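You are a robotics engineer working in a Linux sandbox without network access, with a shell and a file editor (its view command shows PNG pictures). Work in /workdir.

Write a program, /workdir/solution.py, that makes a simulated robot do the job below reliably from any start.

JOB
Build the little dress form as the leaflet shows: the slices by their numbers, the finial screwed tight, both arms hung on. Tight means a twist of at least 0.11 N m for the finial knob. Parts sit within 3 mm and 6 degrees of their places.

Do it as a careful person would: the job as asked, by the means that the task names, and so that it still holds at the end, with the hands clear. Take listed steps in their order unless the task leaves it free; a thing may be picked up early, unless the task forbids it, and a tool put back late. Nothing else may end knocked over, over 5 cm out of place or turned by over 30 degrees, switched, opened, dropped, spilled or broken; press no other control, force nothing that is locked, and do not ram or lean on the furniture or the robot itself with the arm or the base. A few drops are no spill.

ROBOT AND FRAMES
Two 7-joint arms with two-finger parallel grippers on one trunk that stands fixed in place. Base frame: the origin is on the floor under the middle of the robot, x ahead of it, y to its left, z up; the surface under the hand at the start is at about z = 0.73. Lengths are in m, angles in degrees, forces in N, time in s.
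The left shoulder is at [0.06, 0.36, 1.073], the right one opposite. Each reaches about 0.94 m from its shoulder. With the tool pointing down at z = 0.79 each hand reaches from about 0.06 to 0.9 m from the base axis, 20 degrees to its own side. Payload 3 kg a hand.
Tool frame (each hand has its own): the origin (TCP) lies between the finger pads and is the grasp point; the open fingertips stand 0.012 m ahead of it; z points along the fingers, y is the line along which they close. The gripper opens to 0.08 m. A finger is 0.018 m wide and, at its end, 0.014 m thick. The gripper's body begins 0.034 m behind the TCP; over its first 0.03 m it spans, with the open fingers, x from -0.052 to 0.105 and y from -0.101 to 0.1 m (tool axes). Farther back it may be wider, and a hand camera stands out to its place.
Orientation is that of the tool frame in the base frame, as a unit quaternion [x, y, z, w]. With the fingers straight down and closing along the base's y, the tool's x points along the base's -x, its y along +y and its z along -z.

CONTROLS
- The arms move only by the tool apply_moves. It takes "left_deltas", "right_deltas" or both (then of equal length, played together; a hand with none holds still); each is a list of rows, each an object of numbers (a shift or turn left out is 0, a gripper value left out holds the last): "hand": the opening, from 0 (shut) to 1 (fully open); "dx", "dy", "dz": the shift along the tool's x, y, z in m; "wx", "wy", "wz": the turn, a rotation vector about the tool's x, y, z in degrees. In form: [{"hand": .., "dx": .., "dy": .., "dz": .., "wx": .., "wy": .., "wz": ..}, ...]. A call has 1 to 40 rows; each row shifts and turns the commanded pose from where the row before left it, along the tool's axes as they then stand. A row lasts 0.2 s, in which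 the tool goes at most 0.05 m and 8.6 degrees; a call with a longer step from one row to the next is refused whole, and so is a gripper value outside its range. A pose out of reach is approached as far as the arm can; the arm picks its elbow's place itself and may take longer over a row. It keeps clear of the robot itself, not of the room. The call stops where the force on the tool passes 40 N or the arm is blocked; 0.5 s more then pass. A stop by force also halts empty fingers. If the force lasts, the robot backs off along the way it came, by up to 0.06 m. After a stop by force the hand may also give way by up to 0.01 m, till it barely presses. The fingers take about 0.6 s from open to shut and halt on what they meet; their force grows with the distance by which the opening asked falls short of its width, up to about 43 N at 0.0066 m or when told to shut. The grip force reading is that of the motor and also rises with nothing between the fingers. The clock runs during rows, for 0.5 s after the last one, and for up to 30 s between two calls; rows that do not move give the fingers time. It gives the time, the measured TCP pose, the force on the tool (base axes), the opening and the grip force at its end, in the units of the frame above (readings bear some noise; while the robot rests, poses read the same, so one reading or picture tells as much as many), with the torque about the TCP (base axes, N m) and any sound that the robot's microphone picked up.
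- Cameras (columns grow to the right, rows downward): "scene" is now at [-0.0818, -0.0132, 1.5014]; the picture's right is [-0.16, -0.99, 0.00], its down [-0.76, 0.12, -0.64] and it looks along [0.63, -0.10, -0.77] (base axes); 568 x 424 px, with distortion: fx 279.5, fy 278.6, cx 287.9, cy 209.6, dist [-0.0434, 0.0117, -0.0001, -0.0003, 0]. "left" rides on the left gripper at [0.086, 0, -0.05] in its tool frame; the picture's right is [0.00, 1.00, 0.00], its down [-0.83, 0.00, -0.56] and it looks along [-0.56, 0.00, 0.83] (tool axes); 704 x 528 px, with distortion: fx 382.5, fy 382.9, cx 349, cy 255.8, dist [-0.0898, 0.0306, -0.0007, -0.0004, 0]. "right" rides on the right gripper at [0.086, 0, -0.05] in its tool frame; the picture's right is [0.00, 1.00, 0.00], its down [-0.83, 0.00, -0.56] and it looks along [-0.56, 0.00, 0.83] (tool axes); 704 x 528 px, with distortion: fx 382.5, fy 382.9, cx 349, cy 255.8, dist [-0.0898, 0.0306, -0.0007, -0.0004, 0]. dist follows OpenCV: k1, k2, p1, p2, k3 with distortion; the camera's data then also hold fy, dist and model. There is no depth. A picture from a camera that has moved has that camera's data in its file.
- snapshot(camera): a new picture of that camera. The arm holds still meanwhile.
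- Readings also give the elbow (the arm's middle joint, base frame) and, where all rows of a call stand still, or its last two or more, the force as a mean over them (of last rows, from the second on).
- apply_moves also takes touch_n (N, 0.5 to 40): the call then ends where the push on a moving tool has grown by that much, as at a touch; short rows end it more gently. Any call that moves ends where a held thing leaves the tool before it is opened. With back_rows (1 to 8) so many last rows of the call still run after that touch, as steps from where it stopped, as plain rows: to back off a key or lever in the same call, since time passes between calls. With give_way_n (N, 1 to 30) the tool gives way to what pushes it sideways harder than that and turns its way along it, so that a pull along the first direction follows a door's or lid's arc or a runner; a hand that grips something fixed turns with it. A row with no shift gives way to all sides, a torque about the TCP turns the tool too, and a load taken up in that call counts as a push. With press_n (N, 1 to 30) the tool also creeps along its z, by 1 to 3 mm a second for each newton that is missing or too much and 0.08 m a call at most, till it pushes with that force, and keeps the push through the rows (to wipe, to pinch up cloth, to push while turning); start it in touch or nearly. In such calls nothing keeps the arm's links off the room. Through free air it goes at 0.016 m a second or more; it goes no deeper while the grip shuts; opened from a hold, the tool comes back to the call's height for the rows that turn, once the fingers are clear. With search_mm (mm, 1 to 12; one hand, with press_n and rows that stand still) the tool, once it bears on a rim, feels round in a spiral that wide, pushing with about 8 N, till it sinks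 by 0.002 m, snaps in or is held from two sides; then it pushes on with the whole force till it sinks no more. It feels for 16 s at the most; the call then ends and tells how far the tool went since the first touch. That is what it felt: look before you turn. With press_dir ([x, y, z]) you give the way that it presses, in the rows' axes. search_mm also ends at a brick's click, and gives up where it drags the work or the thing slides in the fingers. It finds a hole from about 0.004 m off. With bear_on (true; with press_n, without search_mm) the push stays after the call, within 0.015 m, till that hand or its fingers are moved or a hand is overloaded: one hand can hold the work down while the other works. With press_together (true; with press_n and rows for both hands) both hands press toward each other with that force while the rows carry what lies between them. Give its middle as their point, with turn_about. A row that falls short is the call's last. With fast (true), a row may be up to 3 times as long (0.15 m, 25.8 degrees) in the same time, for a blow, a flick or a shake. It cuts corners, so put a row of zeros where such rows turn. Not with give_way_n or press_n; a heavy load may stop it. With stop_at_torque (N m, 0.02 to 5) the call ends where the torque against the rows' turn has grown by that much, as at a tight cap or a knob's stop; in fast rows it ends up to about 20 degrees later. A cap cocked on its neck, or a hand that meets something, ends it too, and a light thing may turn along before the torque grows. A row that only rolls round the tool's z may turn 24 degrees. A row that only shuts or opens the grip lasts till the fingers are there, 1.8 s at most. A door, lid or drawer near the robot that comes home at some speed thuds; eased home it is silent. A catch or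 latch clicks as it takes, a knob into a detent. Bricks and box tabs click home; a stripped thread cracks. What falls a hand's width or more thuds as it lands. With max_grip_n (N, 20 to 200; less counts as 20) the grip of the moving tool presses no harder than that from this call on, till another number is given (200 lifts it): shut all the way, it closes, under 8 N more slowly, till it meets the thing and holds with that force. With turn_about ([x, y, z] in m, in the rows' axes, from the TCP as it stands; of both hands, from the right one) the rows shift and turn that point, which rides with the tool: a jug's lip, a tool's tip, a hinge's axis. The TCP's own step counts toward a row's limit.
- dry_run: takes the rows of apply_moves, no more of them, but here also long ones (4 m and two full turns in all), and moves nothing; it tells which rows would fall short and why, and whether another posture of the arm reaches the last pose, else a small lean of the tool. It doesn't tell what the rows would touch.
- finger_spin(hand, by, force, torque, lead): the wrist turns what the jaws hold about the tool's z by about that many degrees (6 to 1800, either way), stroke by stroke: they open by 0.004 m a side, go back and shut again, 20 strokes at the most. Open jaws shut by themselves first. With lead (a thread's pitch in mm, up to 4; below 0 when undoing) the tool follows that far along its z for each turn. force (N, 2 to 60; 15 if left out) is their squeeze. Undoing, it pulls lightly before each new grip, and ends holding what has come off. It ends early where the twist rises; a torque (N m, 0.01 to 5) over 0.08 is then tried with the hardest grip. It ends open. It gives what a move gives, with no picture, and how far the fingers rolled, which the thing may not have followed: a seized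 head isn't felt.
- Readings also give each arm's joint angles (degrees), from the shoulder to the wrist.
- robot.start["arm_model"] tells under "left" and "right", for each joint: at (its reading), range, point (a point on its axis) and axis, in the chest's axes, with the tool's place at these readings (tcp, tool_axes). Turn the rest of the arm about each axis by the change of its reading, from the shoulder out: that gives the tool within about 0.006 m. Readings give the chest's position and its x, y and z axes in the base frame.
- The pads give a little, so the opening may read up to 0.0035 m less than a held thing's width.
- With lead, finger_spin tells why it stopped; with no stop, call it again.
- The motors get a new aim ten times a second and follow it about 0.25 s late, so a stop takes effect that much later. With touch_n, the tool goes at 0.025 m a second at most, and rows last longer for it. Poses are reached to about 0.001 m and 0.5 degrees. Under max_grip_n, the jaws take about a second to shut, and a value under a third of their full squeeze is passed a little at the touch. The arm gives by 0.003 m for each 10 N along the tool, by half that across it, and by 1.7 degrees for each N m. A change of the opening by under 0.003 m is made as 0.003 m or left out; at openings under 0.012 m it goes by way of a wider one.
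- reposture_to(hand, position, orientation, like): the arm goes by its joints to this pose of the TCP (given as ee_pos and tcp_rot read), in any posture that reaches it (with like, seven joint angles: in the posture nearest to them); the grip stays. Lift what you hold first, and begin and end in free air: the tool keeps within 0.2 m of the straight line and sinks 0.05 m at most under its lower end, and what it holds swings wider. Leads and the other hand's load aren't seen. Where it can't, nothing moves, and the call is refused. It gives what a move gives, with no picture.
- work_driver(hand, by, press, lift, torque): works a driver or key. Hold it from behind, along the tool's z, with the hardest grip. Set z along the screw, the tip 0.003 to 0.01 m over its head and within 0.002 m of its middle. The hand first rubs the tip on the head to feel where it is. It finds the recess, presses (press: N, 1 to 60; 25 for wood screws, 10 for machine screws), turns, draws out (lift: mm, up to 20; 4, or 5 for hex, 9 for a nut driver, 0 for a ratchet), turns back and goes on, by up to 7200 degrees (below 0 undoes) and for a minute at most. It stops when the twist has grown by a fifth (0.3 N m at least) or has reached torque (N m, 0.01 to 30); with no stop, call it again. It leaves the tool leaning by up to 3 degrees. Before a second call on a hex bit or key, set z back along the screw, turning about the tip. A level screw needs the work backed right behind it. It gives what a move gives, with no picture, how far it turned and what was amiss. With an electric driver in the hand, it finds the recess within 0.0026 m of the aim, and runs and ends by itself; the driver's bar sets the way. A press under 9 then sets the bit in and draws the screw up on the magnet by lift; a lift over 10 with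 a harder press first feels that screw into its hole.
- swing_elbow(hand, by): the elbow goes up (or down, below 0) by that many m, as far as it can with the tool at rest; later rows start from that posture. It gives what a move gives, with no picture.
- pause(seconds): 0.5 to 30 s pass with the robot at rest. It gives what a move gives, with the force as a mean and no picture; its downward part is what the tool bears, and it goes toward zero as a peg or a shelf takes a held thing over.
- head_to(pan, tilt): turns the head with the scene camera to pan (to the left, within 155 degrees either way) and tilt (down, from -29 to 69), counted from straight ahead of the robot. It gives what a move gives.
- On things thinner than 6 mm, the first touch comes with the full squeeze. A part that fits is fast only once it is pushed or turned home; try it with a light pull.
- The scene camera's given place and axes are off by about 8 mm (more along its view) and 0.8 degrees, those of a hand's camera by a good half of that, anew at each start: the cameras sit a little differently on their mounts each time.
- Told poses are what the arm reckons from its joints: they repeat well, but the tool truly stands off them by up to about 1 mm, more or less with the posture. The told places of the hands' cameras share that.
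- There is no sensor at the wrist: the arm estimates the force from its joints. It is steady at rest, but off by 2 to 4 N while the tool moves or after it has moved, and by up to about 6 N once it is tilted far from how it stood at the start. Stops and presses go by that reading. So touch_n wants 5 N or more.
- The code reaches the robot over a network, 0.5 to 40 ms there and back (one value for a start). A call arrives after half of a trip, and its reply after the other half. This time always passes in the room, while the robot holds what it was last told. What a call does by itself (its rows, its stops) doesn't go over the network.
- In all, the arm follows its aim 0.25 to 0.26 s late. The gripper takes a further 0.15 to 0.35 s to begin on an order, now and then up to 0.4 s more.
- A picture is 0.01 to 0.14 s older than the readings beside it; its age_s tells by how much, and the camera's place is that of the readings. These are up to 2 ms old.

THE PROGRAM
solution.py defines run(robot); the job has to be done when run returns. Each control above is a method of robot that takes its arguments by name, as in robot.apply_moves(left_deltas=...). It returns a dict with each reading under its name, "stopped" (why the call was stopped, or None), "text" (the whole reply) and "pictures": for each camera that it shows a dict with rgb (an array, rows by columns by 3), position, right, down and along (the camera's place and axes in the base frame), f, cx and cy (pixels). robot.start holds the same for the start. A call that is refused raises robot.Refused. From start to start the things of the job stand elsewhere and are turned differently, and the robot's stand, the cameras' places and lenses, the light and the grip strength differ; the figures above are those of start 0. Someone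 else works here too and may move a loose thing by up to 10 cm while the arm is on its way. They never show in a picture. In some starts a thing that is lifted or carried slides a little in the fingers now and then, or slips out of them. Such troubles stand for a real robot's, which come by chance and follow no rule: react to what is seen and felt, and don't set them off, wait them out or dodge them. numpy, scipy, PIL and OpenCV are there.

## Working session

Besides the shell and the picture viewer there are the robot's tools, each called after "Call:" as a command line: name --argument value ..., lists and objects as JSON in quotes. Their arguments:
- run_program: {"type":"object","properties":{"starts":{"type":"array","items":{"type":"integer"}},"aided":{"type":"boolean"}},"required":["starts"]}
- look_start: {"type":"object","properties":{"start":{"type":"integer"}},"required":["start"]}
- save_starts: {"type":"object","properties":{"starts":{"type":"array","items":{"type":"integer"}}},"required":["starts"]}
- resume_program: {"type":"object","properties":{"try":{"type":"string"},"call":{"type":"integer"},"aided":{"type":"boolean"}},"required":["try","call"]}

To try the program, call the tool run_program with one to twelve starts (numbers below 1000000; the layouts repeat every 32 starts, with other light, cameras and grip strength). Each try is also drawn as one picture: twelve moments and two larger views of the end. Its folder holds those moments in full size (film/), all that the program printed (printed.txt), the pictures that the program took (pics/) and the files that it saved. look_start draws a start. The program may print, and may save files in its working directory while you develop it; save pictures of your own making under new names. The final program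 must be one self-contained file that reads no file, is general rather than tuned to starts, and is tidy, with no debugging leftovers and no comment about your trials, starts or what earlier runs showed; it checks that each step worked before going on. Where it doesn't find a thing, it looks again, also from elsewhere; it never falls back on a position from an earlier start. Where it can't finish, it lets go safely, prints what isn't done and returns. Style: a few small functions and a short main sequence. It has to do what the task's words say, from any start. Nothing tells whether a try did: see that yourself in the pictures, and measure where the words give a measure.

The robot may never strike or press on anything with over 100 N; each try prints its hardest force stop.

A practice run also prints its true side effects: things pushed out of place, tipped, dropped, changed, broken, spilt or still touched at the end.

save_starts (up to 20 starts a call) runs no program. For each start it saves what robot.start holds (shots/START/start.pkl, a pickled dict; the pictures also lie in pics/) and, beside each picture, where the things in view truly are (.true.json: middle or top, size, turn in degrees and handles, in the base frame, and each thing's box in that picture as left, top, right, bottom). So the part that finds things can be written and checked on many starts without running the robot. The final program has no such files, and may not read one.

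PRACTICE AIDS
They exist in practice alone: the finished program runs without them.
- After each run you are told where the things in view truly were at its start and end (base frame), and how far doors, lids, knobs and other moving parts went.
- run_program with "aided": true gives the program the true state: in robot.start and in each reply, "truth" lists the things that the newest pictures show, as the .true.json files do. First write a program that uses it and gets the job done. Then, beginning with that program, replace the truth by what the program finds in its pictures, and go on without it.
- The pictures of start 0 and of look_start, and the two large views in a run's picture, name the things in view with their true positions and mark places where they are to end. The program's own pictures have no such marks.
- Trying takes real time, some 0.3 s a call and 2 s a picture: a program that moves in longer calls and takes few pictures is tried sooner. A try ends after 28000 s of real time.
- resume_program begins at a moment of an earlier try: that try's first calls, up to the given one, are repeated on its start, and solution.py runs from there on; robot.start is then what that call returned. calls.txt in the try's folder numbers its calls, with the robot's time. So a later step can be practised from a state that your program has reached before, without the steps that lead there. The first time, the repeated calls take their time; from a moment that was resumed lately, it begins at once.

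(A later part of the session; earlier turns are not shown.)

```bash
cd /workdir; cat src/g_room.py src/h_plan.py
```

```text
# ---------------------------------------------------------------- keeping clear of things

def box(xs, ys, zs):
    """The low and the high corner."""
    return np.array([xs, ys, zs], float).T * MM


HAND_BODY = np.array([box((-26, 26), (-105, 105), (-60, -32)), box((-35, 35), (-106, 106), (-115, -54)),
                      box((-55, 0), (-25, 25), (-110, -46)), box((0, 80), (-10, 10), (-100, -48)),
                      box((68, 108), (-20, 20), (-72, -31))])
SIDE_ROOM = 0.65


def hand_boxes(gap):
    inner = gap / 2 / MM
    finger = np.array([box((-9.3, 9.3), (inner, inner + 15), (-8, 12.1)),
                       box((-12, 12), (inner + 5, inner + 29), (-36, -8))])
    return np.concatenate([HAND_BODY, finger, finger * (1, -1, 1)])


def box_corners(boxes):
    return np.concatenate([block(*corners.T) for corners in boxes])


def box_distance(boxes, points):
    (low, high), points = boxes.transpose(1, 2, 0)[..., None], np.ascontiguousarray(points.T)[:, None]
    return np.sqrt(np.square(np.minimum(np.maximum(points, low), high) - points).sum(0).min(0))


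# Along the forearm, which bulges to one side: how far to that side, how far back from the wrist, and the radius.
FOREARM_BALLS = MM * np.array([(0, 0, 68), (75, 0, 68), (75, 60, 60), (45, 120, 70),
                               (20, 180, 75), (0, 250, 75), (0, 320, 85)])


def link_balls(elbow, wrist, tool):
    """Balls (centre and radius) that cover the arm from its elbow to its hand."""
    forearm = wrist[:3, 3] + FOREARM_BALLS[:, :2] @ (wrist[:3, 1], -elbow[:3, 2])
    flange = apply(tool, np.outer((-0.14, -0.19, -0.24), UP))
    centres = np.r_[apply(elbow, [(0, -0.055, 0), (0, 0.055, 0)]), forearm, flange]
    return np.c_[centres, np.r_[0.085, 0.085, FOREARM_BALLS[:, 2], 0.06, 0.065, 0.06]]


def arm_balls(frames, gap):
    """Balls that cover an arm and its hand."""
    points = apply(frames[2], np.concatenate([block(*np.linspace(*corners, 4).T) for corners in hand_boxes(gap)]))
    return np.r_[link_balls(*frames), np.c_[points, np.full(len(points), 0.008)]]


def shape_balls(shape, pose):
    return np.c_[apply(pose, shape.sparse), np.full(len(shape.sparse), shape.cell / 2 + MM)]


class Room:
    """Where things are, and how the arms get about between them."""

    def __init__(self, robot):
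        self.robot, self.hands = robot, [Hand(robot, "left"), Hand(robot, "right")]
        self.places, self.mounted, self.begun, self.tried = {}, [], set(), Counter()
        self.board, self.floor, self.bare_stand = shift(0.6, 0, BOARD_Z), 1.0, None

    def other(self, hand):
        return self.hands[hand is self.hands[0]]

    def wariness(self, name, hand, grip):
        """What counts against a grip that has been tried before."""
        return self.tried[name, hand.side, grip.pose.tobytes()] / 2

    def things(self, *without):
        """The shapes and poses of the things that no hand holds."""
        without = [*without, *(hand.load for hand in self.hands)]
        return [(SHAPES[name], pose) for name, pose in self.places.items() if name not in without]

    def obstacles(self, focus=None, without=()):
        """Balls that cover the things that no hand holds, finely near the focus."""
        found = [np.zeros((0, 4))]
        for shape, pose in self.things(*without):
            balls = shape_balls(shape, pose)
            if focus is not None:
                fine = np.c_[apply(pose, shape.points), np.full(len(shape.points), min(shape.spacing, 2 * MM))]
                balls = np.r_[fine[norm(fine[:, :3] - focus, axis=1) < 0.06],
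                              balls[norm(balls[:, :3] - focus, axis=1) > 0.055]]
            found.append(balls)
        return np.concatenate(found)

    def other_arm(self, hand):
        """Balls that cover the other arm and what it holds."""
        other = self.other(hand)
        balls = arm_balls(other.forward(other.joints), other.gap)
        return np.r_[balls, shape_balls(SHAPES[other.load], other.pose @ other.hold)] if other.load else balls

    def hand_clearance(self, tool, boxes, obstacles):
        """How far boxes that ride with the tool stay from the obstacles, the table and the wall."""
        corners = apply(inv(self.board) @ tool, box_corners(boxes))
        off_board = (abs(corners[:, :2]) > SHAPES["board"].box[1, :2] + 3 * MM).any(1)
        height = corners[:, 2] + BOARD_Z - self.floor + off_board * (BOARD_Z - TABLE_Z)
        near = obstacles[norm(obstacles[:, :3] - tool[:3, 3], axis=1) < 0.2 + obstacles[:, 3]]
        return min(height.min(), SIDE_ROOM - abs(corners[:, 1]).max(),
                   np.min(box_distance(boxes, apply(inv(tool), near[:, :3])) - near[:, 3], initial=0.05))

    def arm_clearance(self, frames, obstacles):
        balls = link_balls(*frames)
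        room = np.minimum(balls[:, 2] - self.floor, SIDE_ROOM + 0.02 - abs(apply(inv(self.board), balls[:, :3])[:, 1]))
        free = np.min(cdist(balls[:, :3], obstacles[:, :3]) - obstacles[:, 3], axis=1, initial=1)
        return (np.minimum(room, free) - balls[:, 3]).min()

    def posture_clearance(self, frames, gap, obstacles):
        return min(self.hand_clearance(frames[2], hand_boxes(gap), obstacles), self.arm_clearance(frames, obstacles))

    def clearance(self, hand, joints, obstacles):
        """How far an arm in some posture, and what it holds, stay from everything."""
        frames = hand.forward(joints)
        load = self.hand_clearance(frames[2] @ hand.hold, SHAPES[hand.load].boxes, obstacles) if hand.load else 1
        return min(load, self.posture_clearance(frames, hand.gap, obstacles))

    def peril(self, name, tool):
        """How far a part could roll if it fell from the tool: off the table's front or, less bad, behind the board."""
        x, _, height = apply(inv(self.board), tool[:3, 3])
        return max(0, TABLE_FRONT + abs(x) + 0.06 + height * (0.4 if name in ROUND else 0.1)) * (1 if x < 0 else 0.5)

    def route(self, hand, goal):
        """Postures by which the arm gets to the goal posture, clear of everything."""
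        clearance = functools.partial(self.clearance, hand, obstacles=np.r_[self.obstacles(), self.other_arm(hand)])

        @functools.cache
        def toll(a, b):
            """The length of a stage, and much more where a load that fell could be lost."""
            perils = [self.peril(hand.load, hand.forward(joints)[2]) for joints in np.linspace(a, b, 5) if hand.load]
            return span(a, b) * (1 + 10 * sum(perils)) + 0.05 * (a != b)

        @functools.cache
        def clear(a, b, margin):
            for joints in np.linspace(a, b, int(span(a, b) / 0.02) + 2):
                if clearance(joints) < min(margin, *(least + 0.1 * span(joints, end) for end, least in ends.items())):
                    return False
            return True

        start, goal = tuple(hand.joints), tuple(goal)
        ends = {end: min(clearance(end) * np.array([0.6, 1]) - 2 * MM).clip(None, 0.012) for end in (start, goal)}
        for sprinkled, margin in ((0, 0.025), (50, 0.025), (50, 0.012)):
            outs = [[end] + [tuple(joints) for joints in hand.raised(end, sprinkled)] for end in (start, goal)]
            paths = [(start, first, *middle, last, goal) for first, last in itertools.product(*outs)
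                     for middle in ((), (tuple(hand.rest),))]
            for path in sorted(paths, key=lambda path: sum(map(toll, path, path[1:]))):
                if (clear(*path[:2], ends[start]) and clear(*path[-2:], ends[goal])
                        and all(clear(a, b, margin) for a, b in zip(path[1:-2], path[2:-1]))):
                    return [np.array(b) for a, b in zip(path, path[1:]) if a != b]
        raise Trouble("the %s arm has no free way" % hand.side)


# ---------------------------------------------------------------- choosing grips

# Where the parts belong, seen from the stand, in the leaflet's order; the finial at the start of its thread.
THREAD = 0.006
SEATS = {"stand": UPRIGHT, **{name: shift(z=0.075 + 0.02 * i) for i, name in enumerate(SLICES)}}
SEATS.update(neck=shift(z=0.235), disc=shift(z=0.261), finial=shift(z=0.2656 + THREAD))
SEATS.update({arm: turn("z", 180 * i) @ shift(0.037, 0, 0.235) for i, arm in enumerate(ARMS)})
HOVER, PLAY, STROKE, EMPTY, LOOSE = 0.045, 0.014, 0.06, 0.004, 1.5

# pose: the tool as seen from the part; exact: firm enough to fit the part with.
Grip = namedtuple("Grip", "pose width cost exact")
Reach = namedtuple("Reach", "hand grip pose joints cost")


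def pinches(centre, width, yaws, tilts=(0,), depths=(0,), cost=0.0, side=UPRIGHT, asides=(0,)):
    """Grips across a part at a centre (mm), from above or another side, tilted about their closing line."""
    origin = shift(*np.multiply(centre, MM)) @ side
    return [Grip(origin @ turn("z", yaw) @ DOWN @ turn("y", tilt) @ shift(aside * MM, 0, -depth * MM),
                 width * MM, cost + abs(tilt) / 60 + (depth - depths[0]) / 20 + abs(aside) / 5, cost < LOOSE)
            for yaw, tilt, depth, aside in itertools.product(yaws, tilts, depths, asides)]


def slice_grips(number):
    """Grips across a slice from above and from below, and on its pegs."""
    front, back = OUTLINES[number - 1:number + 1, 1:].max(0)
    grips, y, width, below = [], (back - front) / 2, front + back, range(144, 217, 18)
    for x, cost in ((0, 0.5), (-18, LOOSE), (18, LOOSE)):
        grips += pinches((x, y, 10), width, (0, 180), range(-21, 36, 7), (4.5, 8.5), cost)
        grips += pinches((x, y, 10), width, (0, 180), below, (5, 9, 12), cost + LOOSE)
    for roll, x in itertools.product((-20, 20), (0, -18, 18)):
        grips += pinches((x, y, 10), width + 3, (0, 180), below, (2, 6), LOOSE + 0.8 + abs(x) / 18, turn("x", roll))
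    x, width = (0, 12) if number == len(SLICES) else (0.9, 37.5)
    grips += pinches((x, 0, 35.6), width, (90, 270), (-50, 50), cost=2 * LOOSE)
    if number == len(SLICES):
        return grips + pinches((0, 0, 25), 12, range(0, 360, 90), depths=(8,), cost=1.4)
    return (grips + pinches((x, 0, 24), width, (90, 270), depths=(9,))
            + pinches((14, 0, 27), 11.3, range(0, 360, 20), range(-40, 41, 20), (6, 9), LOOSE + 0.5))


def arm_grips():
    """Grips on an arm's cap from above, across its limb, and on its cap from the sides."""
    grips = pinches((22, 0, 4), 22, (0, 180), range(-50, 51, 10))
    for roll, z in itertools.product(range(0, 360, 10), (-25, -45, -70)):
        side = turn("z", roll) @ turn("y", 90)
        grips += pinches((25.5, 0, z), 21.5 + z / 17, (0, 180), range(-20, 41, 20), (4.5, 8, 11, 13), LOOSE, side)
    for side in ON_SIDE:
        grips += pinches((0, 0, -2.5), 27, (0, 180), range(-20, 41, 20), (6, 9, 12), LOOSE + 1, side)
    return grips


def finial_end_grips():
    """Grips along and aslant a finial that lies on its side, level or with its foot down."""
    centre, grips = (0, 0, 14.5), []
    for side in (turn("y", 90), turn("y", 102.5)):
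        grips += pinches(centre, 29, (90, 270), (0,), (7, 10), LOOSE + 1.5, side)
        grips += pinches(centre, 27, range(0, 360, 15), range(-40, 41, 20), (3, 8), LOOSE + 3, side, (0, -5, 5))
    return grips


GRIPS = {name: slice_grips(i + 1) for i, name in enumerate(SLICES)}
GRIPS["stand"] = (pinches((0, 1.5, 71.5), 55, (0, 180), range(-30, 31, 15))
                  + pinches((0.9, 0, 82), 37.5, (90, 270), (-20, 0, 20), (6, 8.5), 1))
GRIPS["neck"] = (pinches((0, 0, 14), 30, (0,), range(-90, 91, 15), (0, 3, 8))
                 + pinches((0, 0, 20), 40, (90, 270), range(-15, 46, 15), (3, 7), LOOSE + 1.5, turn("y", 90))
                 + pinches((0, 0, 13.5), 38, [yaw for yaw in range(0, 360, 15) if abs(wrap(yaw, 90)) > 20],
                           range(-40, 41, 20), (3, 8), LOOSE + 3, turn("y", 90)))
GRIPS["disc"] = (pinches((0, 0, 2.3), 28.7, (0,), (-15, 0, 15), (6, 10.4))
                 + pinches((0, 0, 15.8), 28.7, (0,), (-20, 20, 30, 40), cost=LOOSE))
GRIPS["finial"] = pinches((0, 0, 15.5), 22, (0,), range(-90, 91, 10), (0, 3, 6, 10)) + finial_end_grips()
GRIPS.update(dict.fromkeys(ARMS, arm_grips()))


def way_to(name, pose):
    """The poses through which a part comes down to a place."""
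    aside = shift(0.025 if name in ARMS and pose[2, 2] > 0.9 else 0)
    return [shift(z=HOVER) @ pose @ aside, shift(z=HOVER / 2) @ pose, pose]


def backed(tool):
    return tool @ shift(z=-HOVER)


def twins(name, pose):
    """The poses in which a part looks the same."""
    if name not in ROUND:
        return [pose]
    level = heading(pose[2, :2]) + 180 if abs(pose[2, 2]) < 0.9 else 0
    return [pose @ turn("z", level + yaw) for yaw in range(0, 360, 15)]


class Site:
    """A place where a part lies or is to lie, in any of some poses, and the ways a hand can hold it there."""

    def __init__(self, room, name, poses, margin=0.4 * MM):
        self.room, self.name, self.poses, self.margin, self.known = room, name, poses, margin, {}
        shape = SHAPES[name]
        self.others = room.obstacles(apply(poses[0], shape.middle), [name])
        self.obstacles = np.r_[self.others, np.c_[apply(poses[0], shape.points), np.zeros(len(shape.points))]]

    def reach(self, hand, grip):
        """The easiest way for the hand to hold the part here with the grip, or None."""
        key = hand.side, grip.pose.tobytes()
            outward = unit((self.poses[0][:3, 3] - hand.shoulder) * (1, 1, 0))
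            poses = sorted(self.poses, key=lambda pose: ((pose @ grip.pose)[:3, [0, 2]].T @ outward) @ (0.3, -1))
            self.known[key] = next(filter(None, (self.attempt(hand, grip, pose) for pose in poses)), None)

    def admits(self, hand, postures):
        return self.room.arm_clearance(hand.forward(postures[-1]), self.others) > max(5 * MM, 7 * self.margin)

    def attempt(self, hand, grip, pose):
        tool = pose @ grip.pose
        wrist = norm(tool[:3, 3] - WRIST[2] * tool[:3, 2] - hand.shoulder)
        if tool[2, 2] > 0.1 or abs(tool[2, 1]) > 0.45 or wrist > 0.8 or norm(tool[:2, 3] - hand.shoulder[:2]) < 0.17:
            return None
        tools, boxes = [step @ grip.pose for step in way_to(self.name, pose)], hand_boxes(min(grip.width + PLAY, 0.08))
        stations = zip(tools[::-1] + tools[:1], [boxes] * 3 + [hand_boxes(0.08)])
        if any(self.room.hand_clearance(*station, self.obstacles) < self.margin for station in stations):
            return None
        joints, strain = hand.postures(tools, functools.partial(self.admits, hand))
        if joints is None:
            return None
        crowding = max(0, 1 - self.room.hand_clearance(tools[-1], HAND_BODY, self.others) / 0.015)
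        return Reach(hand, grip, pose, joints[0], strain / 2 + crowding + angle(tools[0][:3, 2], -UP) / 60)


def cheapest(*sites, suits=lambda grip: True):
    """The best way to hold a part at the first of the sites with a grip that also serves at the others."""
    room, name, best = sites[0].room, sites[0].name, (np.inf, None)
    for grip in sorted(filter(suits, GRIPS[name]), key=lambda grip: grip.cost):
        for hand in room.hands if grip.cost < best[0] else ():
            reaches = list(itertools.takewhile(bool, (site.reach(hand, grip) for site in sites)))
            cost = grip.cost + sum(reach.cost for reach in reaches) + room.wariness(name, hand, grip)
            if len(reaches) == len(sites) and cost < best[0]:
                best = cost, reaches
    return best[1]


def exact(grip):
    return grip.exact


def lying(room, name):
    """The site where a part is now; each time that no grip was found, the hand may come closer to things."""
    return Site(room, name, twins(name, room.places[name]), (0.4 - min(room.tried[name], 3)) * MM)


def on_edge(name, pose):
    return name in SLICES and abs(pose[2, 1]) > 0.8


def free_spots(room, name, berth):
    """Places on the board that leave a berth around a part, the handiest first."""
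    shape, here = SHAPES[name], room.places[name][:3, 3]
    spots = apply(room.board, block(np.arange(-0.1, 0.101, 0.01), np.arange(-0.38, 0.381, 0.01), (0,)))
    left = cdist(spots[:, :2], room.obstacles(without=[name])[:, :2]).min(1) - norm(shape.corners[:, :2], axis=1).max()
    spans = np.array([norm((spots - hand.shoulder)[:, :2], axis=1) for hand in room.hands])
    cost = norm(spots - here, axis=1) / 5 + np.maximum(abs(spans - 0.55) - 0.17, 0).sum(0) - left.clip(None, 0.05)
    if name != "stand":
        cost += np.maximum(0.2 - norm(spots - room.places["stand"][:3, 3], axis=1), 0)
    chosen = []
    for index in np.argsort(cost):
        if left[index] > berth and len(chosen) < 12 and all(norm(spots[index] - spot) > 0.035 for spot in chosen):
            chosen.append(spots[index])
    return chosen


def stopovers(room, name, margin=0.4 * MM):
    """Sites on the board where a part can be put down, upright or as it lies; a slice on edge, leaning a little."""
    rest = min(KINDS[name][1], key=lambda rest: angle(rest[2, :3], room.places[name][2, :3]))
    if on_edge(name, rest):
        ways = [turn("x", 20 * rest[2, 1])]
    else:
        ways = [rest] if name in ARMS or rest is UPRIGHT else [UPRIGHT, rest]
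    lies = [turn("z", yaw) @ way for way in ways
            for yaw in range(0, 1 if name in ROUND and way is UPRIGHT else 360, 30)]
    for spot, lie in itertools.product(free_spots(room, name, 0.012), lies):
        yield Site(room, name, twins(name, settled(SHAPES[name], shift(*spot) @ lie, room.board)), margin)


def go_together(first, second):
    """Whether both hands can have hold of a part with these grips."""
    boxes = hand_boxes(first.width + PLAY)
    points = np.concatenate([block(*np.linspace(*corners, 8).T) for corners in hand_boxes(second.width + PLAY)])
    return box_distance(boxes, apply(inv(first.pose) @ second.pose, points)).min() > 6 * MM


def plan_fetch(start, goal):
    """How to take a part up for the goal; if it is overturned, also the grips for the other hand to take it over."""
    direct, room, options = cheapest(start, goal, suits=exact), goal.room, []
    if direct or start.name in ROUND or start.poses[0][2, 2] > 0.7:
        return direct and (direct[0], [])
    for hand, grip in itertools.product(room.hands, GRIPS[start.name]):
        reach = start.reach(hand, grip)
        takers = [taker for taker in filter(exact, GRIPS[start.name])
                  if reach and goal.reach(room.other(hand), taker) and go_together(grip, taker)]
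        if takers:
            options.append((grip.cost + reach.cost + room.wariness(start.name, hand, grip), (reach, takers)))
    return min(options, key=lambda option: option[0], default=(0, None))[1]


def plan_stopover(room, name, goal):
    """How to take a part up and put it down on the board where it can be gripped for the goal."""
    start = lying(room, name)
    for site in stopovers(room, name) if cheapest(start) else ():
        reaches = cheapest(start, site)
        if reaches and plan_fetch(Site(goal.room, name, site.poses), goal):
            return reaches


def pushes(room, name):
    """The directions in which a part can be pushed, the best first: a slice on edge over, else to more room."""
    pose, obstacles, options = room.places[name], room.obstacles(without=[name]), []
    points, tall = apply(pose, SHAPES[name].sparse), obstacles[obstacles[:, 2] > BOARD_Z + 0.05]
    for yaw in range(0, 360, 15):
        way = STROKE * turn("z", yaw)[:3, 0]
        end = points.mean(0) + way
        outside = (abs(apply(inv(room.board), end)[:2]) - (0.1, 0.38)).clip(0).sum()
        berth = min(0.17, norm((tall[:, :3] - end)[:, :2], axis=1).min())
        gain = -way @ pose[:3, 2] if on_edge(name, pose) else berth - outside
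        if min((cdist(points + share * way, obstacles[:, :3]) - obstacles[:, 3]).min() for share in (0.5, 1)) > 0:
            options.append((gain - 0.03 * room.tried[name, yaw // 45], yaw))
    return [yaw for _, yaw in sorted(options, reverse=True)]


def plan_push(room, name):
    """How shut fingers can push a part, if at all: the hand, its posture, the direction and the tool's way."""
    site, boxes = lying(room, name), hand_boxes(0)
    points = apply(room.places[name], SHAPES[name].points)
    middle, low, high = points.mean(0), points[:, 2].min(), points[:, 2].max()
    heights = [high - 0.012] if on_edge(name, room.places[name]) else low + (high - low) * np.array([0.15, 0.35, 0.6])
    for yaw, stroke, height, tilt, facing in itertools.product(pushes(room, name), (STROKE, STROKE / 2), heights,
                                                               range(0, 61, 20), range(0, 360, 30)):
        way, tool = turn("z", yaw)[:3, 0], turn("z", yaw + facing) @ DOWN @ turn("y", tilt)
        tips = apply(tool, box_corners(boxes[len(HAND_BODY)::2]))
        behind = middle + way * (np.min((points - middle) @ way) - np.max(tips @ way) - 5 * MM)
        tool = shift(*behind[:2], height - tips[:, 2].min()) @ tool
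        tools = [shift(z=HOVER) @ tool, tool, shift(*way * stroke / 2) @ tool, shift(*way * (stroke + 5 * MM)) @ tool]
        stations = zip(tools, [site.obstacles] * 2 + [site.others] * 2)
        if all(room.hand_clearance(tool, boxes, things) > site.margin + 0.6 * MM for tool, things in stations):
            for hand in room.hands:
                joints = hand.postures(tools, lambda q: site.admits(hand, q) and site.admits(hand, q[:2]))[0]
                if joints is not None:
                    return hand, joints[0], yaw, tools


def plan_meeting(room, hand, ways):
    """Where the hand can hold its part over the board while the other's tool goes one of some ways.

    The ways are as seen from the part. Gives the postures of the hand and of the other, and the number of the way.
    """
    hands, obstacles, holder = (hand, room.other(hand)), room.obstacles(), inv(hand.hold)
    turns = Rotation.random(2000, random_state=0).as_matrix()
    pointing = [(0.4, -0.65 * either.sign, -0.65) for either in hands]
    ease = np.array([turns @ holder[:3, 2] @ pointing[0] + turns @ way[0][:3, 2] @ pointing[1] for way in ways])
    for height, x, y in itertools.product((0.2, 0.3, 0.42), (0.0, -0.07), (0.2, -0.2, 0.1, -0.1, 0)):
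        for index, lie in zip(*np.unravel_index(np.argsort(-ease, axis=None)[:40], ease.shape)):
            pose = shift(*apply(room.board, (x, y * hand.sign, height)))
            pose[:3, :3] = turns[lie]
            found = [either.postures([pose @ tool for tool in way])
                     for either, way in zip(hands, ([holder, backed(holder)], ways[index]))]
            if max(strain for _, strain in found) < 2.5:
                frames = [[either.forward(q) for q in joints] for either, (joints, _) in zip(hands, found)]
                if (min(room.posture_clearance(each, 0.08, obstacles) for each in frames[0] + frames[1]) > 0.02
                        and room.arm_clearance(frames[0][0], arm_balls(frames[1][-1], 0.08)) > 0.02
                        and room.arm_clearance(frames[1][-1], arm_balls(frames[0][0], 0.08)) > 0.02):
                    return found[0][0][0], found[1][0][0], index
    raise Trouble("the hands cannot meet")


def side_views(room, hand, seat):
    """The safe postures in which the hand's camera looks at a seat from the form's front or back, the best first."""
    obstacles, options = np.r_[room.obstacles(), room.other_arm(hand)], []
    for side, aside, roll in itertools.product((90, -90), (0, 15, -15, 30, -30), range(0, 360, 30)):
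        camera = seat @ turn("z", side + aside) @ turn("y", 98) @ turn("z", roll) @ shift(z=-0.29)
        joints, strain = hand.postures([camera @ inv(MOUNT)])
        if joints is not None and room.posture_clearance(hand.forward(joints[0]), 0.08, obstacles) > 0.035:
            options.append((strain + abs(aside) / 10, joints[0]))
    return [joints for _, joints in sorted(options, key=lambda option: option[0])]


def built_up_to(room, part, stand):
    """The room as it will be when a part's turn has come, with the stand at that pose."""
    future, earlier = copy.copy(room), list(SEATS)[:list(SEATS).index(part)]
    future.places = {**room.places, **{name: stand @ SEATS[name] for name in earlier}}
    return future


def serves(room, stand):
    """Whether both arms could be hung on, with room to spare, with the stand at that pose."""
    future = built_up_to(room, ARMS[0], stand)
    trips = ([Site(future, arm, [pose], 2 * MM) for pose in (stand @ SEATS[arm], room.places[arm])] for arm in ARMS)
    return all(cheapest(*sites, suits=exact) for sites in trips)


def plan_stand(room):
    """How to bring the stand within reach."""
    stand, start = room.places["stand"], lying(room, "stand")
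    for berth, yaw in itertools.product((0.03, 0.01), (0, 25, -25, 50, -50, 75, -75)):
        for spot in free_spots(room, "stand", berth)[:5]:
            pose = placed(stand @ turn("z", yaw), spot)
            reaches = cheapest(start, Site(room, "stand", [pose]))
            if reaches and serves(room, pose):
                return reaches
    raise Trouble("there is no place within reach for the stand")
```

```bash
cd /workdir; cat src/i_look.py src/j_carry.py
```

```text
# ---------------------------------------------------------------- getting about and looking

RACK = shift(0.1, -0.355) @ turn("z", 90)
HOLDERS = {"disc": shift(-0.115, 0, 0.0085),
           **{arm: RACK @ turn("z", 180 * i) @ shift(0.037, 0, 0.095) for i, arm in enumerate(ARMS)}}
# For the left hand: a point of the board, and the camera's distance, yaw and pitch.
OUTLOOKS = (((0, 0.33), 0.36, 0, 65), ((0, 0.08), 0.36, -10, 65), ((-0.05, 0.12), 0.29, -80, 48),
            ((-0.1, 0.2), 0.27, 0, 88), ((-0.07, 0.3), 0.29, 80, 52))
STRIDES = (55,) * 6 + (150,)


def travel(room, hand, joints):
    """Takes the arm to a posture by a free way."""
    for goal in room.route(hand, joints):
        for via in np.linspace(hand.joints, goal, int(np.max(abs(goal - hand.joints) / STRIDES)) + 2)[1:]:
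            hand.assume(via)


def park(room, hand):
    if span(hand.joints, hand.rest) > 0.05:
        travel(room, hand, hand.rest)


def approach(room, hand, joints):
    """Takes the arm to a posture with the other one parked; if that is shut in, this one makes way first."""
    try:
        park(room, room.other(hand))
    except Trouble:
        park(room, hand)
        park(room, room.other(hand))
    travel(room, hand, joints)


def outlook(room, hand, point, distance, yaw, pitch):
    """A posture, if there is a safe one, in which the hand's camera looks at the point."""
    tool = turn("z", yaw) @ turn("y", pitch - 55.8) @ DOWN
    tool = placed(tool @ MOUNT, point) @ shift(z=-distance) @ inv(MOUNT)
    joints = hand.postures([tool])[0]
    if joints is not None and room.posture_clearance(hand.forward(joints[0]), 0.08, room.obstacles()) > 0.02:
        return joints[0]


def look_from(room, hand, point, distance, yaw, pitch):
    """Pictures of a point (one or none), from that side or one near it."""
    for further, aside in itertools.product((0, 0.06), (0, 20, -20, 45, -45)):
        joints = outlook(room, hand, point, distance + further, yaw + aside, pitch)
        if joints is not None:
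            approach(room, hand, joints)
            return [hand.look()]
    return []


def look_over_board(room, hand, aside=0):
    hand.fingers(0.08)
    views = []
    for (x, y), distance, yaw, pitch in OUTLOOKS:
        point = apply(room.board, (x, y * hand.sign, 0))
        views += look_from(room, hand, point, distance, yaw * hand.sign + aside, pitch)
    return views


def look_over_room(room):
    """Finds the board and the leaflet with the head's camera."""
    for pan, tilt in ((0, 48), (-12, 42), (12, 55)):
        room.robot.head_to(pan=pan, tilt=tilt)
        picture = room.robot.snapshot(camera="scene")["pictures"]["scene"]
        view = View(picture, told_pose(picture))
        board = find_board([view])
        if board is not None:
            room.board = fit(SHAPES["board"], board, [view], (20, 20, 1, 0.1, 0.1, 2))[0]
            view.cast = colour_cast([view], room.board)
            rating, room.places["leaflet"] = find_leaflet(view, room.board)
            if rating > 0.5:
                return
    raise Trouble("the board and the leaflet are not seen")


def set_cameras_right(room):
    """Corrects the hands' cameras by the board's grid; gives their pictures of it."""
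    views = [look_over_board(room, hand) for hand in room.hands]
    board = find_board(sum(views, []))
    if board is None:
        raise Trouble("the work board is not seen")
    for hand, own in zip(room.hands, views):
        error, hand.board = calibrate(own, board)
        hand.mount, hand.cast = hand.mount @ error, colour_cast(own, hand.board)
        for view in own:
            view.cast = hand.cast
    left, right = (hand.board for hand in room.hands)
    if apart(left, right) > 6 * MM:
        raise Trouble("the hands' cameras do not agree")
    room.board = left @ screw(unscrew(inv(left) @ right) / 2)
    return sum(views, [])


def survey(room):
    """Finds everything on the table."""
    for hand in room.hands:
        park(room, hand)
    look_over_room(room)
    room.floor, told = BOARD_Z + 0.11, room.board
    views = set_cameras_right(room)
    room.floor = BOARD_Z
    room.places["leaflet"] = refit_leaflet(room.board @ inv(told) @ room.places["leaflet"], views)
    for name, holder in {"rack": RACK, **HOLDERS}.items():
        room.places[name] = room.board @ holder
    doubtful = [name for name in SEATS if not spot(room, name, views, room.board) or name == "finial"]
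    for name in doubtful:
        hunt(room, name)


def aloft(pose):
    return pose[2, 3] > BOARD_Z + 0.06


def spot(room, name, views, board, within=None):
    """Notes where the pictures show a part: where it was or on its holder, else nearby or anywhere on the table."""
    shape, last, others = SHAPES[name], room.places.get(name), room.things(name)
    rating, pose = 0, None
    for known in (last, room.board @ HOLDERS[name] if name in HOLDERS else None):
        if known is not None and rating < CERTAIN:
            close = nearest(views, apply(known, shape.middle))
            fits = [judge(name, way, close, (3, 3, 1, 2, 2, 5), 10, others) for way in lookalikes(name, known)]
            if best_of(fits)[0] < CERTAIN and aloft(known):
                fits.append(refit(name, known, close, others))
            rating, pose = best_of([(rating, pose), *fits])
    if rating < CERTAIN:
        area = (grid_around(placed(board, np.r_[last[:2, 3], board[2, 3]]), within, within) if within
                else grid_around(board @ shift(0.08), 0.28, 0.6))
        rating, pose = best_of([(rating, pose), search(name, views, area, board, others)])
    if rating >= SEEN and name == "finial":
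        pose = laid_down(name, rating, pose, nearest(views, apply(pose, shape.middle)), board, others)
    if rating >= SEEN:
        room.places[name] = at_rest(shape, pose, room.board) if name == "disc" else pose
    return rating >= SEEN


def look_around(room, point):
    """Pictures of a point from two sides, and the board's pose as that hand reckons it."""
    hand = min(room.hands, key=lambda hand: norm(point - hand.shoulder))
    hand.fingers(0.08)
    outward = heading(point - hand.shoulder)
    return [view for aside in (-50, 50) for view in look_from(room, hand, point, 0.28, outward + aside, 65)], hand.board


def hunt(room, name):
    """Looks for a part from more and more places: at and under its last place, on the form, all over the table."""
    last = room.places.get(name)
    if last is not None:
        for point in (apply(last, SHAPES[name].middle), np.r_[last[:2, 3], BOARD_Z])[not aloft(last):]:
            if spot(room, name, *look_around(room, point), 0.2):
                return
    if room.mounted and name not in ARMS:
        top = room.mounted[-1]
        room.places[name] = shift(z=0.02) @ room.places[top]
        views, board = look_around(room, room.places[top][:3, 3])
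        if spot(room, name, views, shift(z=SEATS[top][2, 3] + SHAPES[top].box[1, 2]) @ board, 0.05):
            return
    room.places.pop(name, None)
    for aside in (30, -30):
        if spot(room, name, [view for hand in room.hands for view in look_over_board(room, hand, aside)], room.board):
            return
    raise Trouble("the %s is not found" % name)


# ---------------------------------------------------------------- taking parts up and putting them down

def see_hold(hand, view):
    """Notes how the part sits in the fingers; False if it is not seen there."""
    if hand.gap < EMPTY:
        return False
    squashed, across, end_on = hand.squashed(), hand.pose[:3, 1], hand.load in ARMS and hand.grip.exact
    steady = judge(hand.load, squashed, [view], (0.5, 0.5, 0.5, 1, 1, 1), 5, trust=0.5 + 0.3 * end_on, squeeze=across)
    slid = steady if end_on and steady[0] >= SEEN else refit(hand.load, squashed, [view], squeeze=across)
    rating, pose = slid if slid[0] > steady[0] + 0.05 else steady
    if rating >= SEEN:
        hand.hold = inv(hand.pose) @ unstretched(pose, SHAPES[hand.load].middle)
        view.screens.append((SHAPES[hand.load], pose))
    return rating >= SEEN


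def check_hold(hand):
    """A picture that shows the part in the fingers."""
    view = hand.look()
    if not see_hold(hand, view):
        raise Trouble("the %s is not in the fingers" % hand.load)
    return view


def straddle(hand, grip, way):
    """Brings the open fingers down the way."""
    hand.fingers(grip.width + PLAY)
    hand.move(way[0])
    if not hand.move(*way[1:], rest=2, touch_n=8) and apart(hand.pose, way[-1]) > 2 * MM:
        hand.move(*way[1::-1])
        raise Trouble("the fingers met something")


def draw_in(room, hand):
    """Brings a part that can roll toward the middle of the board while it is still low."""
    depth, obstacles = apply(inv(room.board), hand.aim[:3, 3])[0], np.r_[room.obstacles(), room.other_arm(hand)]
    margin = np.clip(room.clearance(hand, hand.joints, obstacles) - MM, 5 * MM, 0.02)
    for short, aside in itertools.product((0, 0.04, 0.08), sorted(np.linspace(-0.25, 0.25, 11), key=abs)):
        tool = room.board @ shift(np.sign(depth) * short - depth, aside, 0.01) @ inv(room.board) @ hand.aim
        for joints in hand.akin(hand.joints, tool) if abs(depth) > short + 0.03 else ():
            if all(room.clearance(hand, q, obstacles) > margin for q in np.linspace(hand.joints, joints, 15)):
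                return hand.assume(joints)


def take(room, name, reach):
    """Grips a part and lifts it; False if it turns out to lie elsewhere."""
    hand, grip = reach.hand, reach.grip
    room.tried[name, hand.side, grip.pose.tobytes()] += 1
    hand.fingers(0.08)
    approach(room, hand, reach.joints)
    if not spot(room, name, [hand.look()], hand.board, 0.06):
        hunt(room, name)
        return False
    reach = lying(room, name).reach(hand, grip)
    if not reach or apart(hand.forward(reach.joints)[2], hand.pose) > 0.04:
        return False
    way = [pose @ grip.pose for pose in way_to(name, reach.pose)]
    straddle(hand, grip, way)
    hand.fingers(0, max_grip_n=200 if name == "stand" else 30)
    hand.load, hand.hold, hand.grip = name, inv(hand.pose) @ reach.pose, grip
    hand.move(*way[1::-1])
    check_hold(hand)
    if name in ROUND:
        draw_in(room, hand)
    return True


def clings(hand):
    """Whether the part that was let go has stayed on a finger."""
    view, play = hand.look(), (hand.gap - hand.grip.width) / 2
    return any(judge(hand.load, hand.pose @ shift(y=y) @ hand.hold, [view], (2, 2, 2, 3, 3, 3), 10)[0] >= SEEN
               for y in (-play, play))


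def release(room, hand, way, wipes=()):
    """Lets go of the part where it is, and draws back along the way.

    wipes: how much lower the fingers may go, one try after the other, to wipe off a part that clings to them.
    """
    start, room.places[hand.load] = hand.aim, hand.pose @ hand.hold
    hand.fingers(min(hand.grip.width, hand.gap + 6 * MM) + PLAY)
    hand.move(*way, step=0.01)
    for lower in (*wipes, None):
        if not clings(hand):
            break
        if lower is None:
            raise Trouble("the %s clings to a finger" % hand.load)
        hand.move(start, touch_n=6)
        hand.fingers(hand.gap + 9 * MM)
        hand.move(shift(z=-lower) @ start, step=2 * MM, touch_n=12)
        hand.move(*way, step=0.01)
    hand.load = None
    hand.fingers(0.08)


def put_down(room, reach):
    """Sets the part down; one that has slid in the fingers, on its lowest corner."""
    hand, name = reach.hand, reach.hand.load
    approach(room, hand, reach.joints)
    see_hold(hand, hand.look())
    tool = inv(hand.hold) if apart(inv(hand.hold), reach.grip.pose) < 0.01 else reach.grip.pose
    way = [pose @ tool for pose in way_to(name, reach.pose)]
    held, lying_there = (apply(pose, SHAPES[name].corners)[:, 2].min() for pose in (way[2] @ hand.hold, reach.pose))
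    hand.move(way[1])
    hand.move(shift(z=lying_there - held - 1.5 * MM) @ way[2], touch_n=6)
    release(room, hand, way[1::-1], (4 * MM, 7 * MM))
    room.places[name] = reach.pose


def move_part(room, name, start, goal):
    if take(room, name, start):
        put_down(room, goal)


def push(room, name):
    plan = plan_push(room, name)
    if not plan:
        room.tried[name] += 1
        raise Trouble("no grip is found for the " + name)
    hand, joints, yaw, way = plan
    room.tried[name, yaw // 45] += 1
    hand.fingers(0)
    approach(room, hand, joints)
    hand.move(*way, touch_n=8)
    hand.move(shift(z=HOVER) @ hand.aim)
    hunt(room, name)


def relocate(room, name, goal):
    """Carries a part to where it can be gripped for the goal, or else gives it a push."""
    reaches = plan_stopover(room, name, goal)
    if reaches:
        move_part(room, name, *reaches)
    else:
        push(room, name)


def meet(room, hand, ways):
    """Brings the held part and the other hand to the start of one of some ways; gives its number."""
    own, others, index = plan_meeting(room, hand, ways)
    approach(room, hand, own)
    travel(room, room.other(hand), others)
    return index


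def hand_over(room, hand, grips):
    """Passes the held part on to the other hand, which takes it with one of the grips."""
    other, name = room.other(hand), hand.load
    grip = grips[meet(room, hand, [[backed(grip.pose), grip.pose] for grip in grips])]
    check_hold(hand)
    view = other.look()
    view.screens += hand.finger_shapes()
    rating, pose = judge(name, hand.pose @ hand.hold, [view], (2, 2, 2, 1, 1, 1), 12, trust=0.5)
    pose = pose if rating >= SEEN else hand.pose @ hand.hold
    straddle(other, grip, [backed(pose @ grip.pose), pose @ grip.pose])
    other.fingers(0, max_grip_n=30)
    if other.gap < grip.width / 2:
        other.fingers(grip.width + PLAY)
        other.move(backed(other.pose))
        raise Trouble("the other hand did not get hold of the " + name)
    release(room, hand, [backed(hand.pose)])
    other.load, other.hold, other.grip = name, inv(other.pose) @ pose, grip
    park(room, hand)
    check_hold(other)
    return other


def fetch(room, name, goals):
    """Takes a part up with a grip that can bring it to one of the goals; gives the hand."""
    for _ in range(6):
        goal = Site(room, name, goals)
        reach, takers = plan_fetch(lying(room, name), goal) or (None, None)
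        if not reach:
            relocate(room, name, goal)
        elif take(room, name, reach):
            return hand_over(room, reach.hand, takers) if takers else reach.hand
    raise Trouble("the %s could not be taken up" % name)


def set_aside(room, hand):
    """Frees a hand: puts down what it holds, or looks for what it has lost."""
    name = hand.load
    hand.fingers(0)
    if hand.gap < EMPTY:
        room.places[name], hand.load = settled(SHAPES[name], hand.pose @ hand.hold, room.board), None
        hand.fingers(0.08)
        return hunt(room, name)
    if name in ARMS and hand.grip.exact:
        room.places[name] = room.board @ HOLDERS[name]
    back, elsewhere = [Site(room, name, twins(name, room.places[name]), -3 * MM)], stopovers(room, name, -2 * MM)
    sites = itertools.chain(back, elsewhere) if name in ARMS and hand.grip.exact else itertools.chain(elsewhere, back)
    reach = next(filter(None, (site.reach(hand, hand.grip) for site in sites)), None)
    if not reach:
        raise Trouble("there is no place to put the %s down" % name)
    put_down(room, reach)
```

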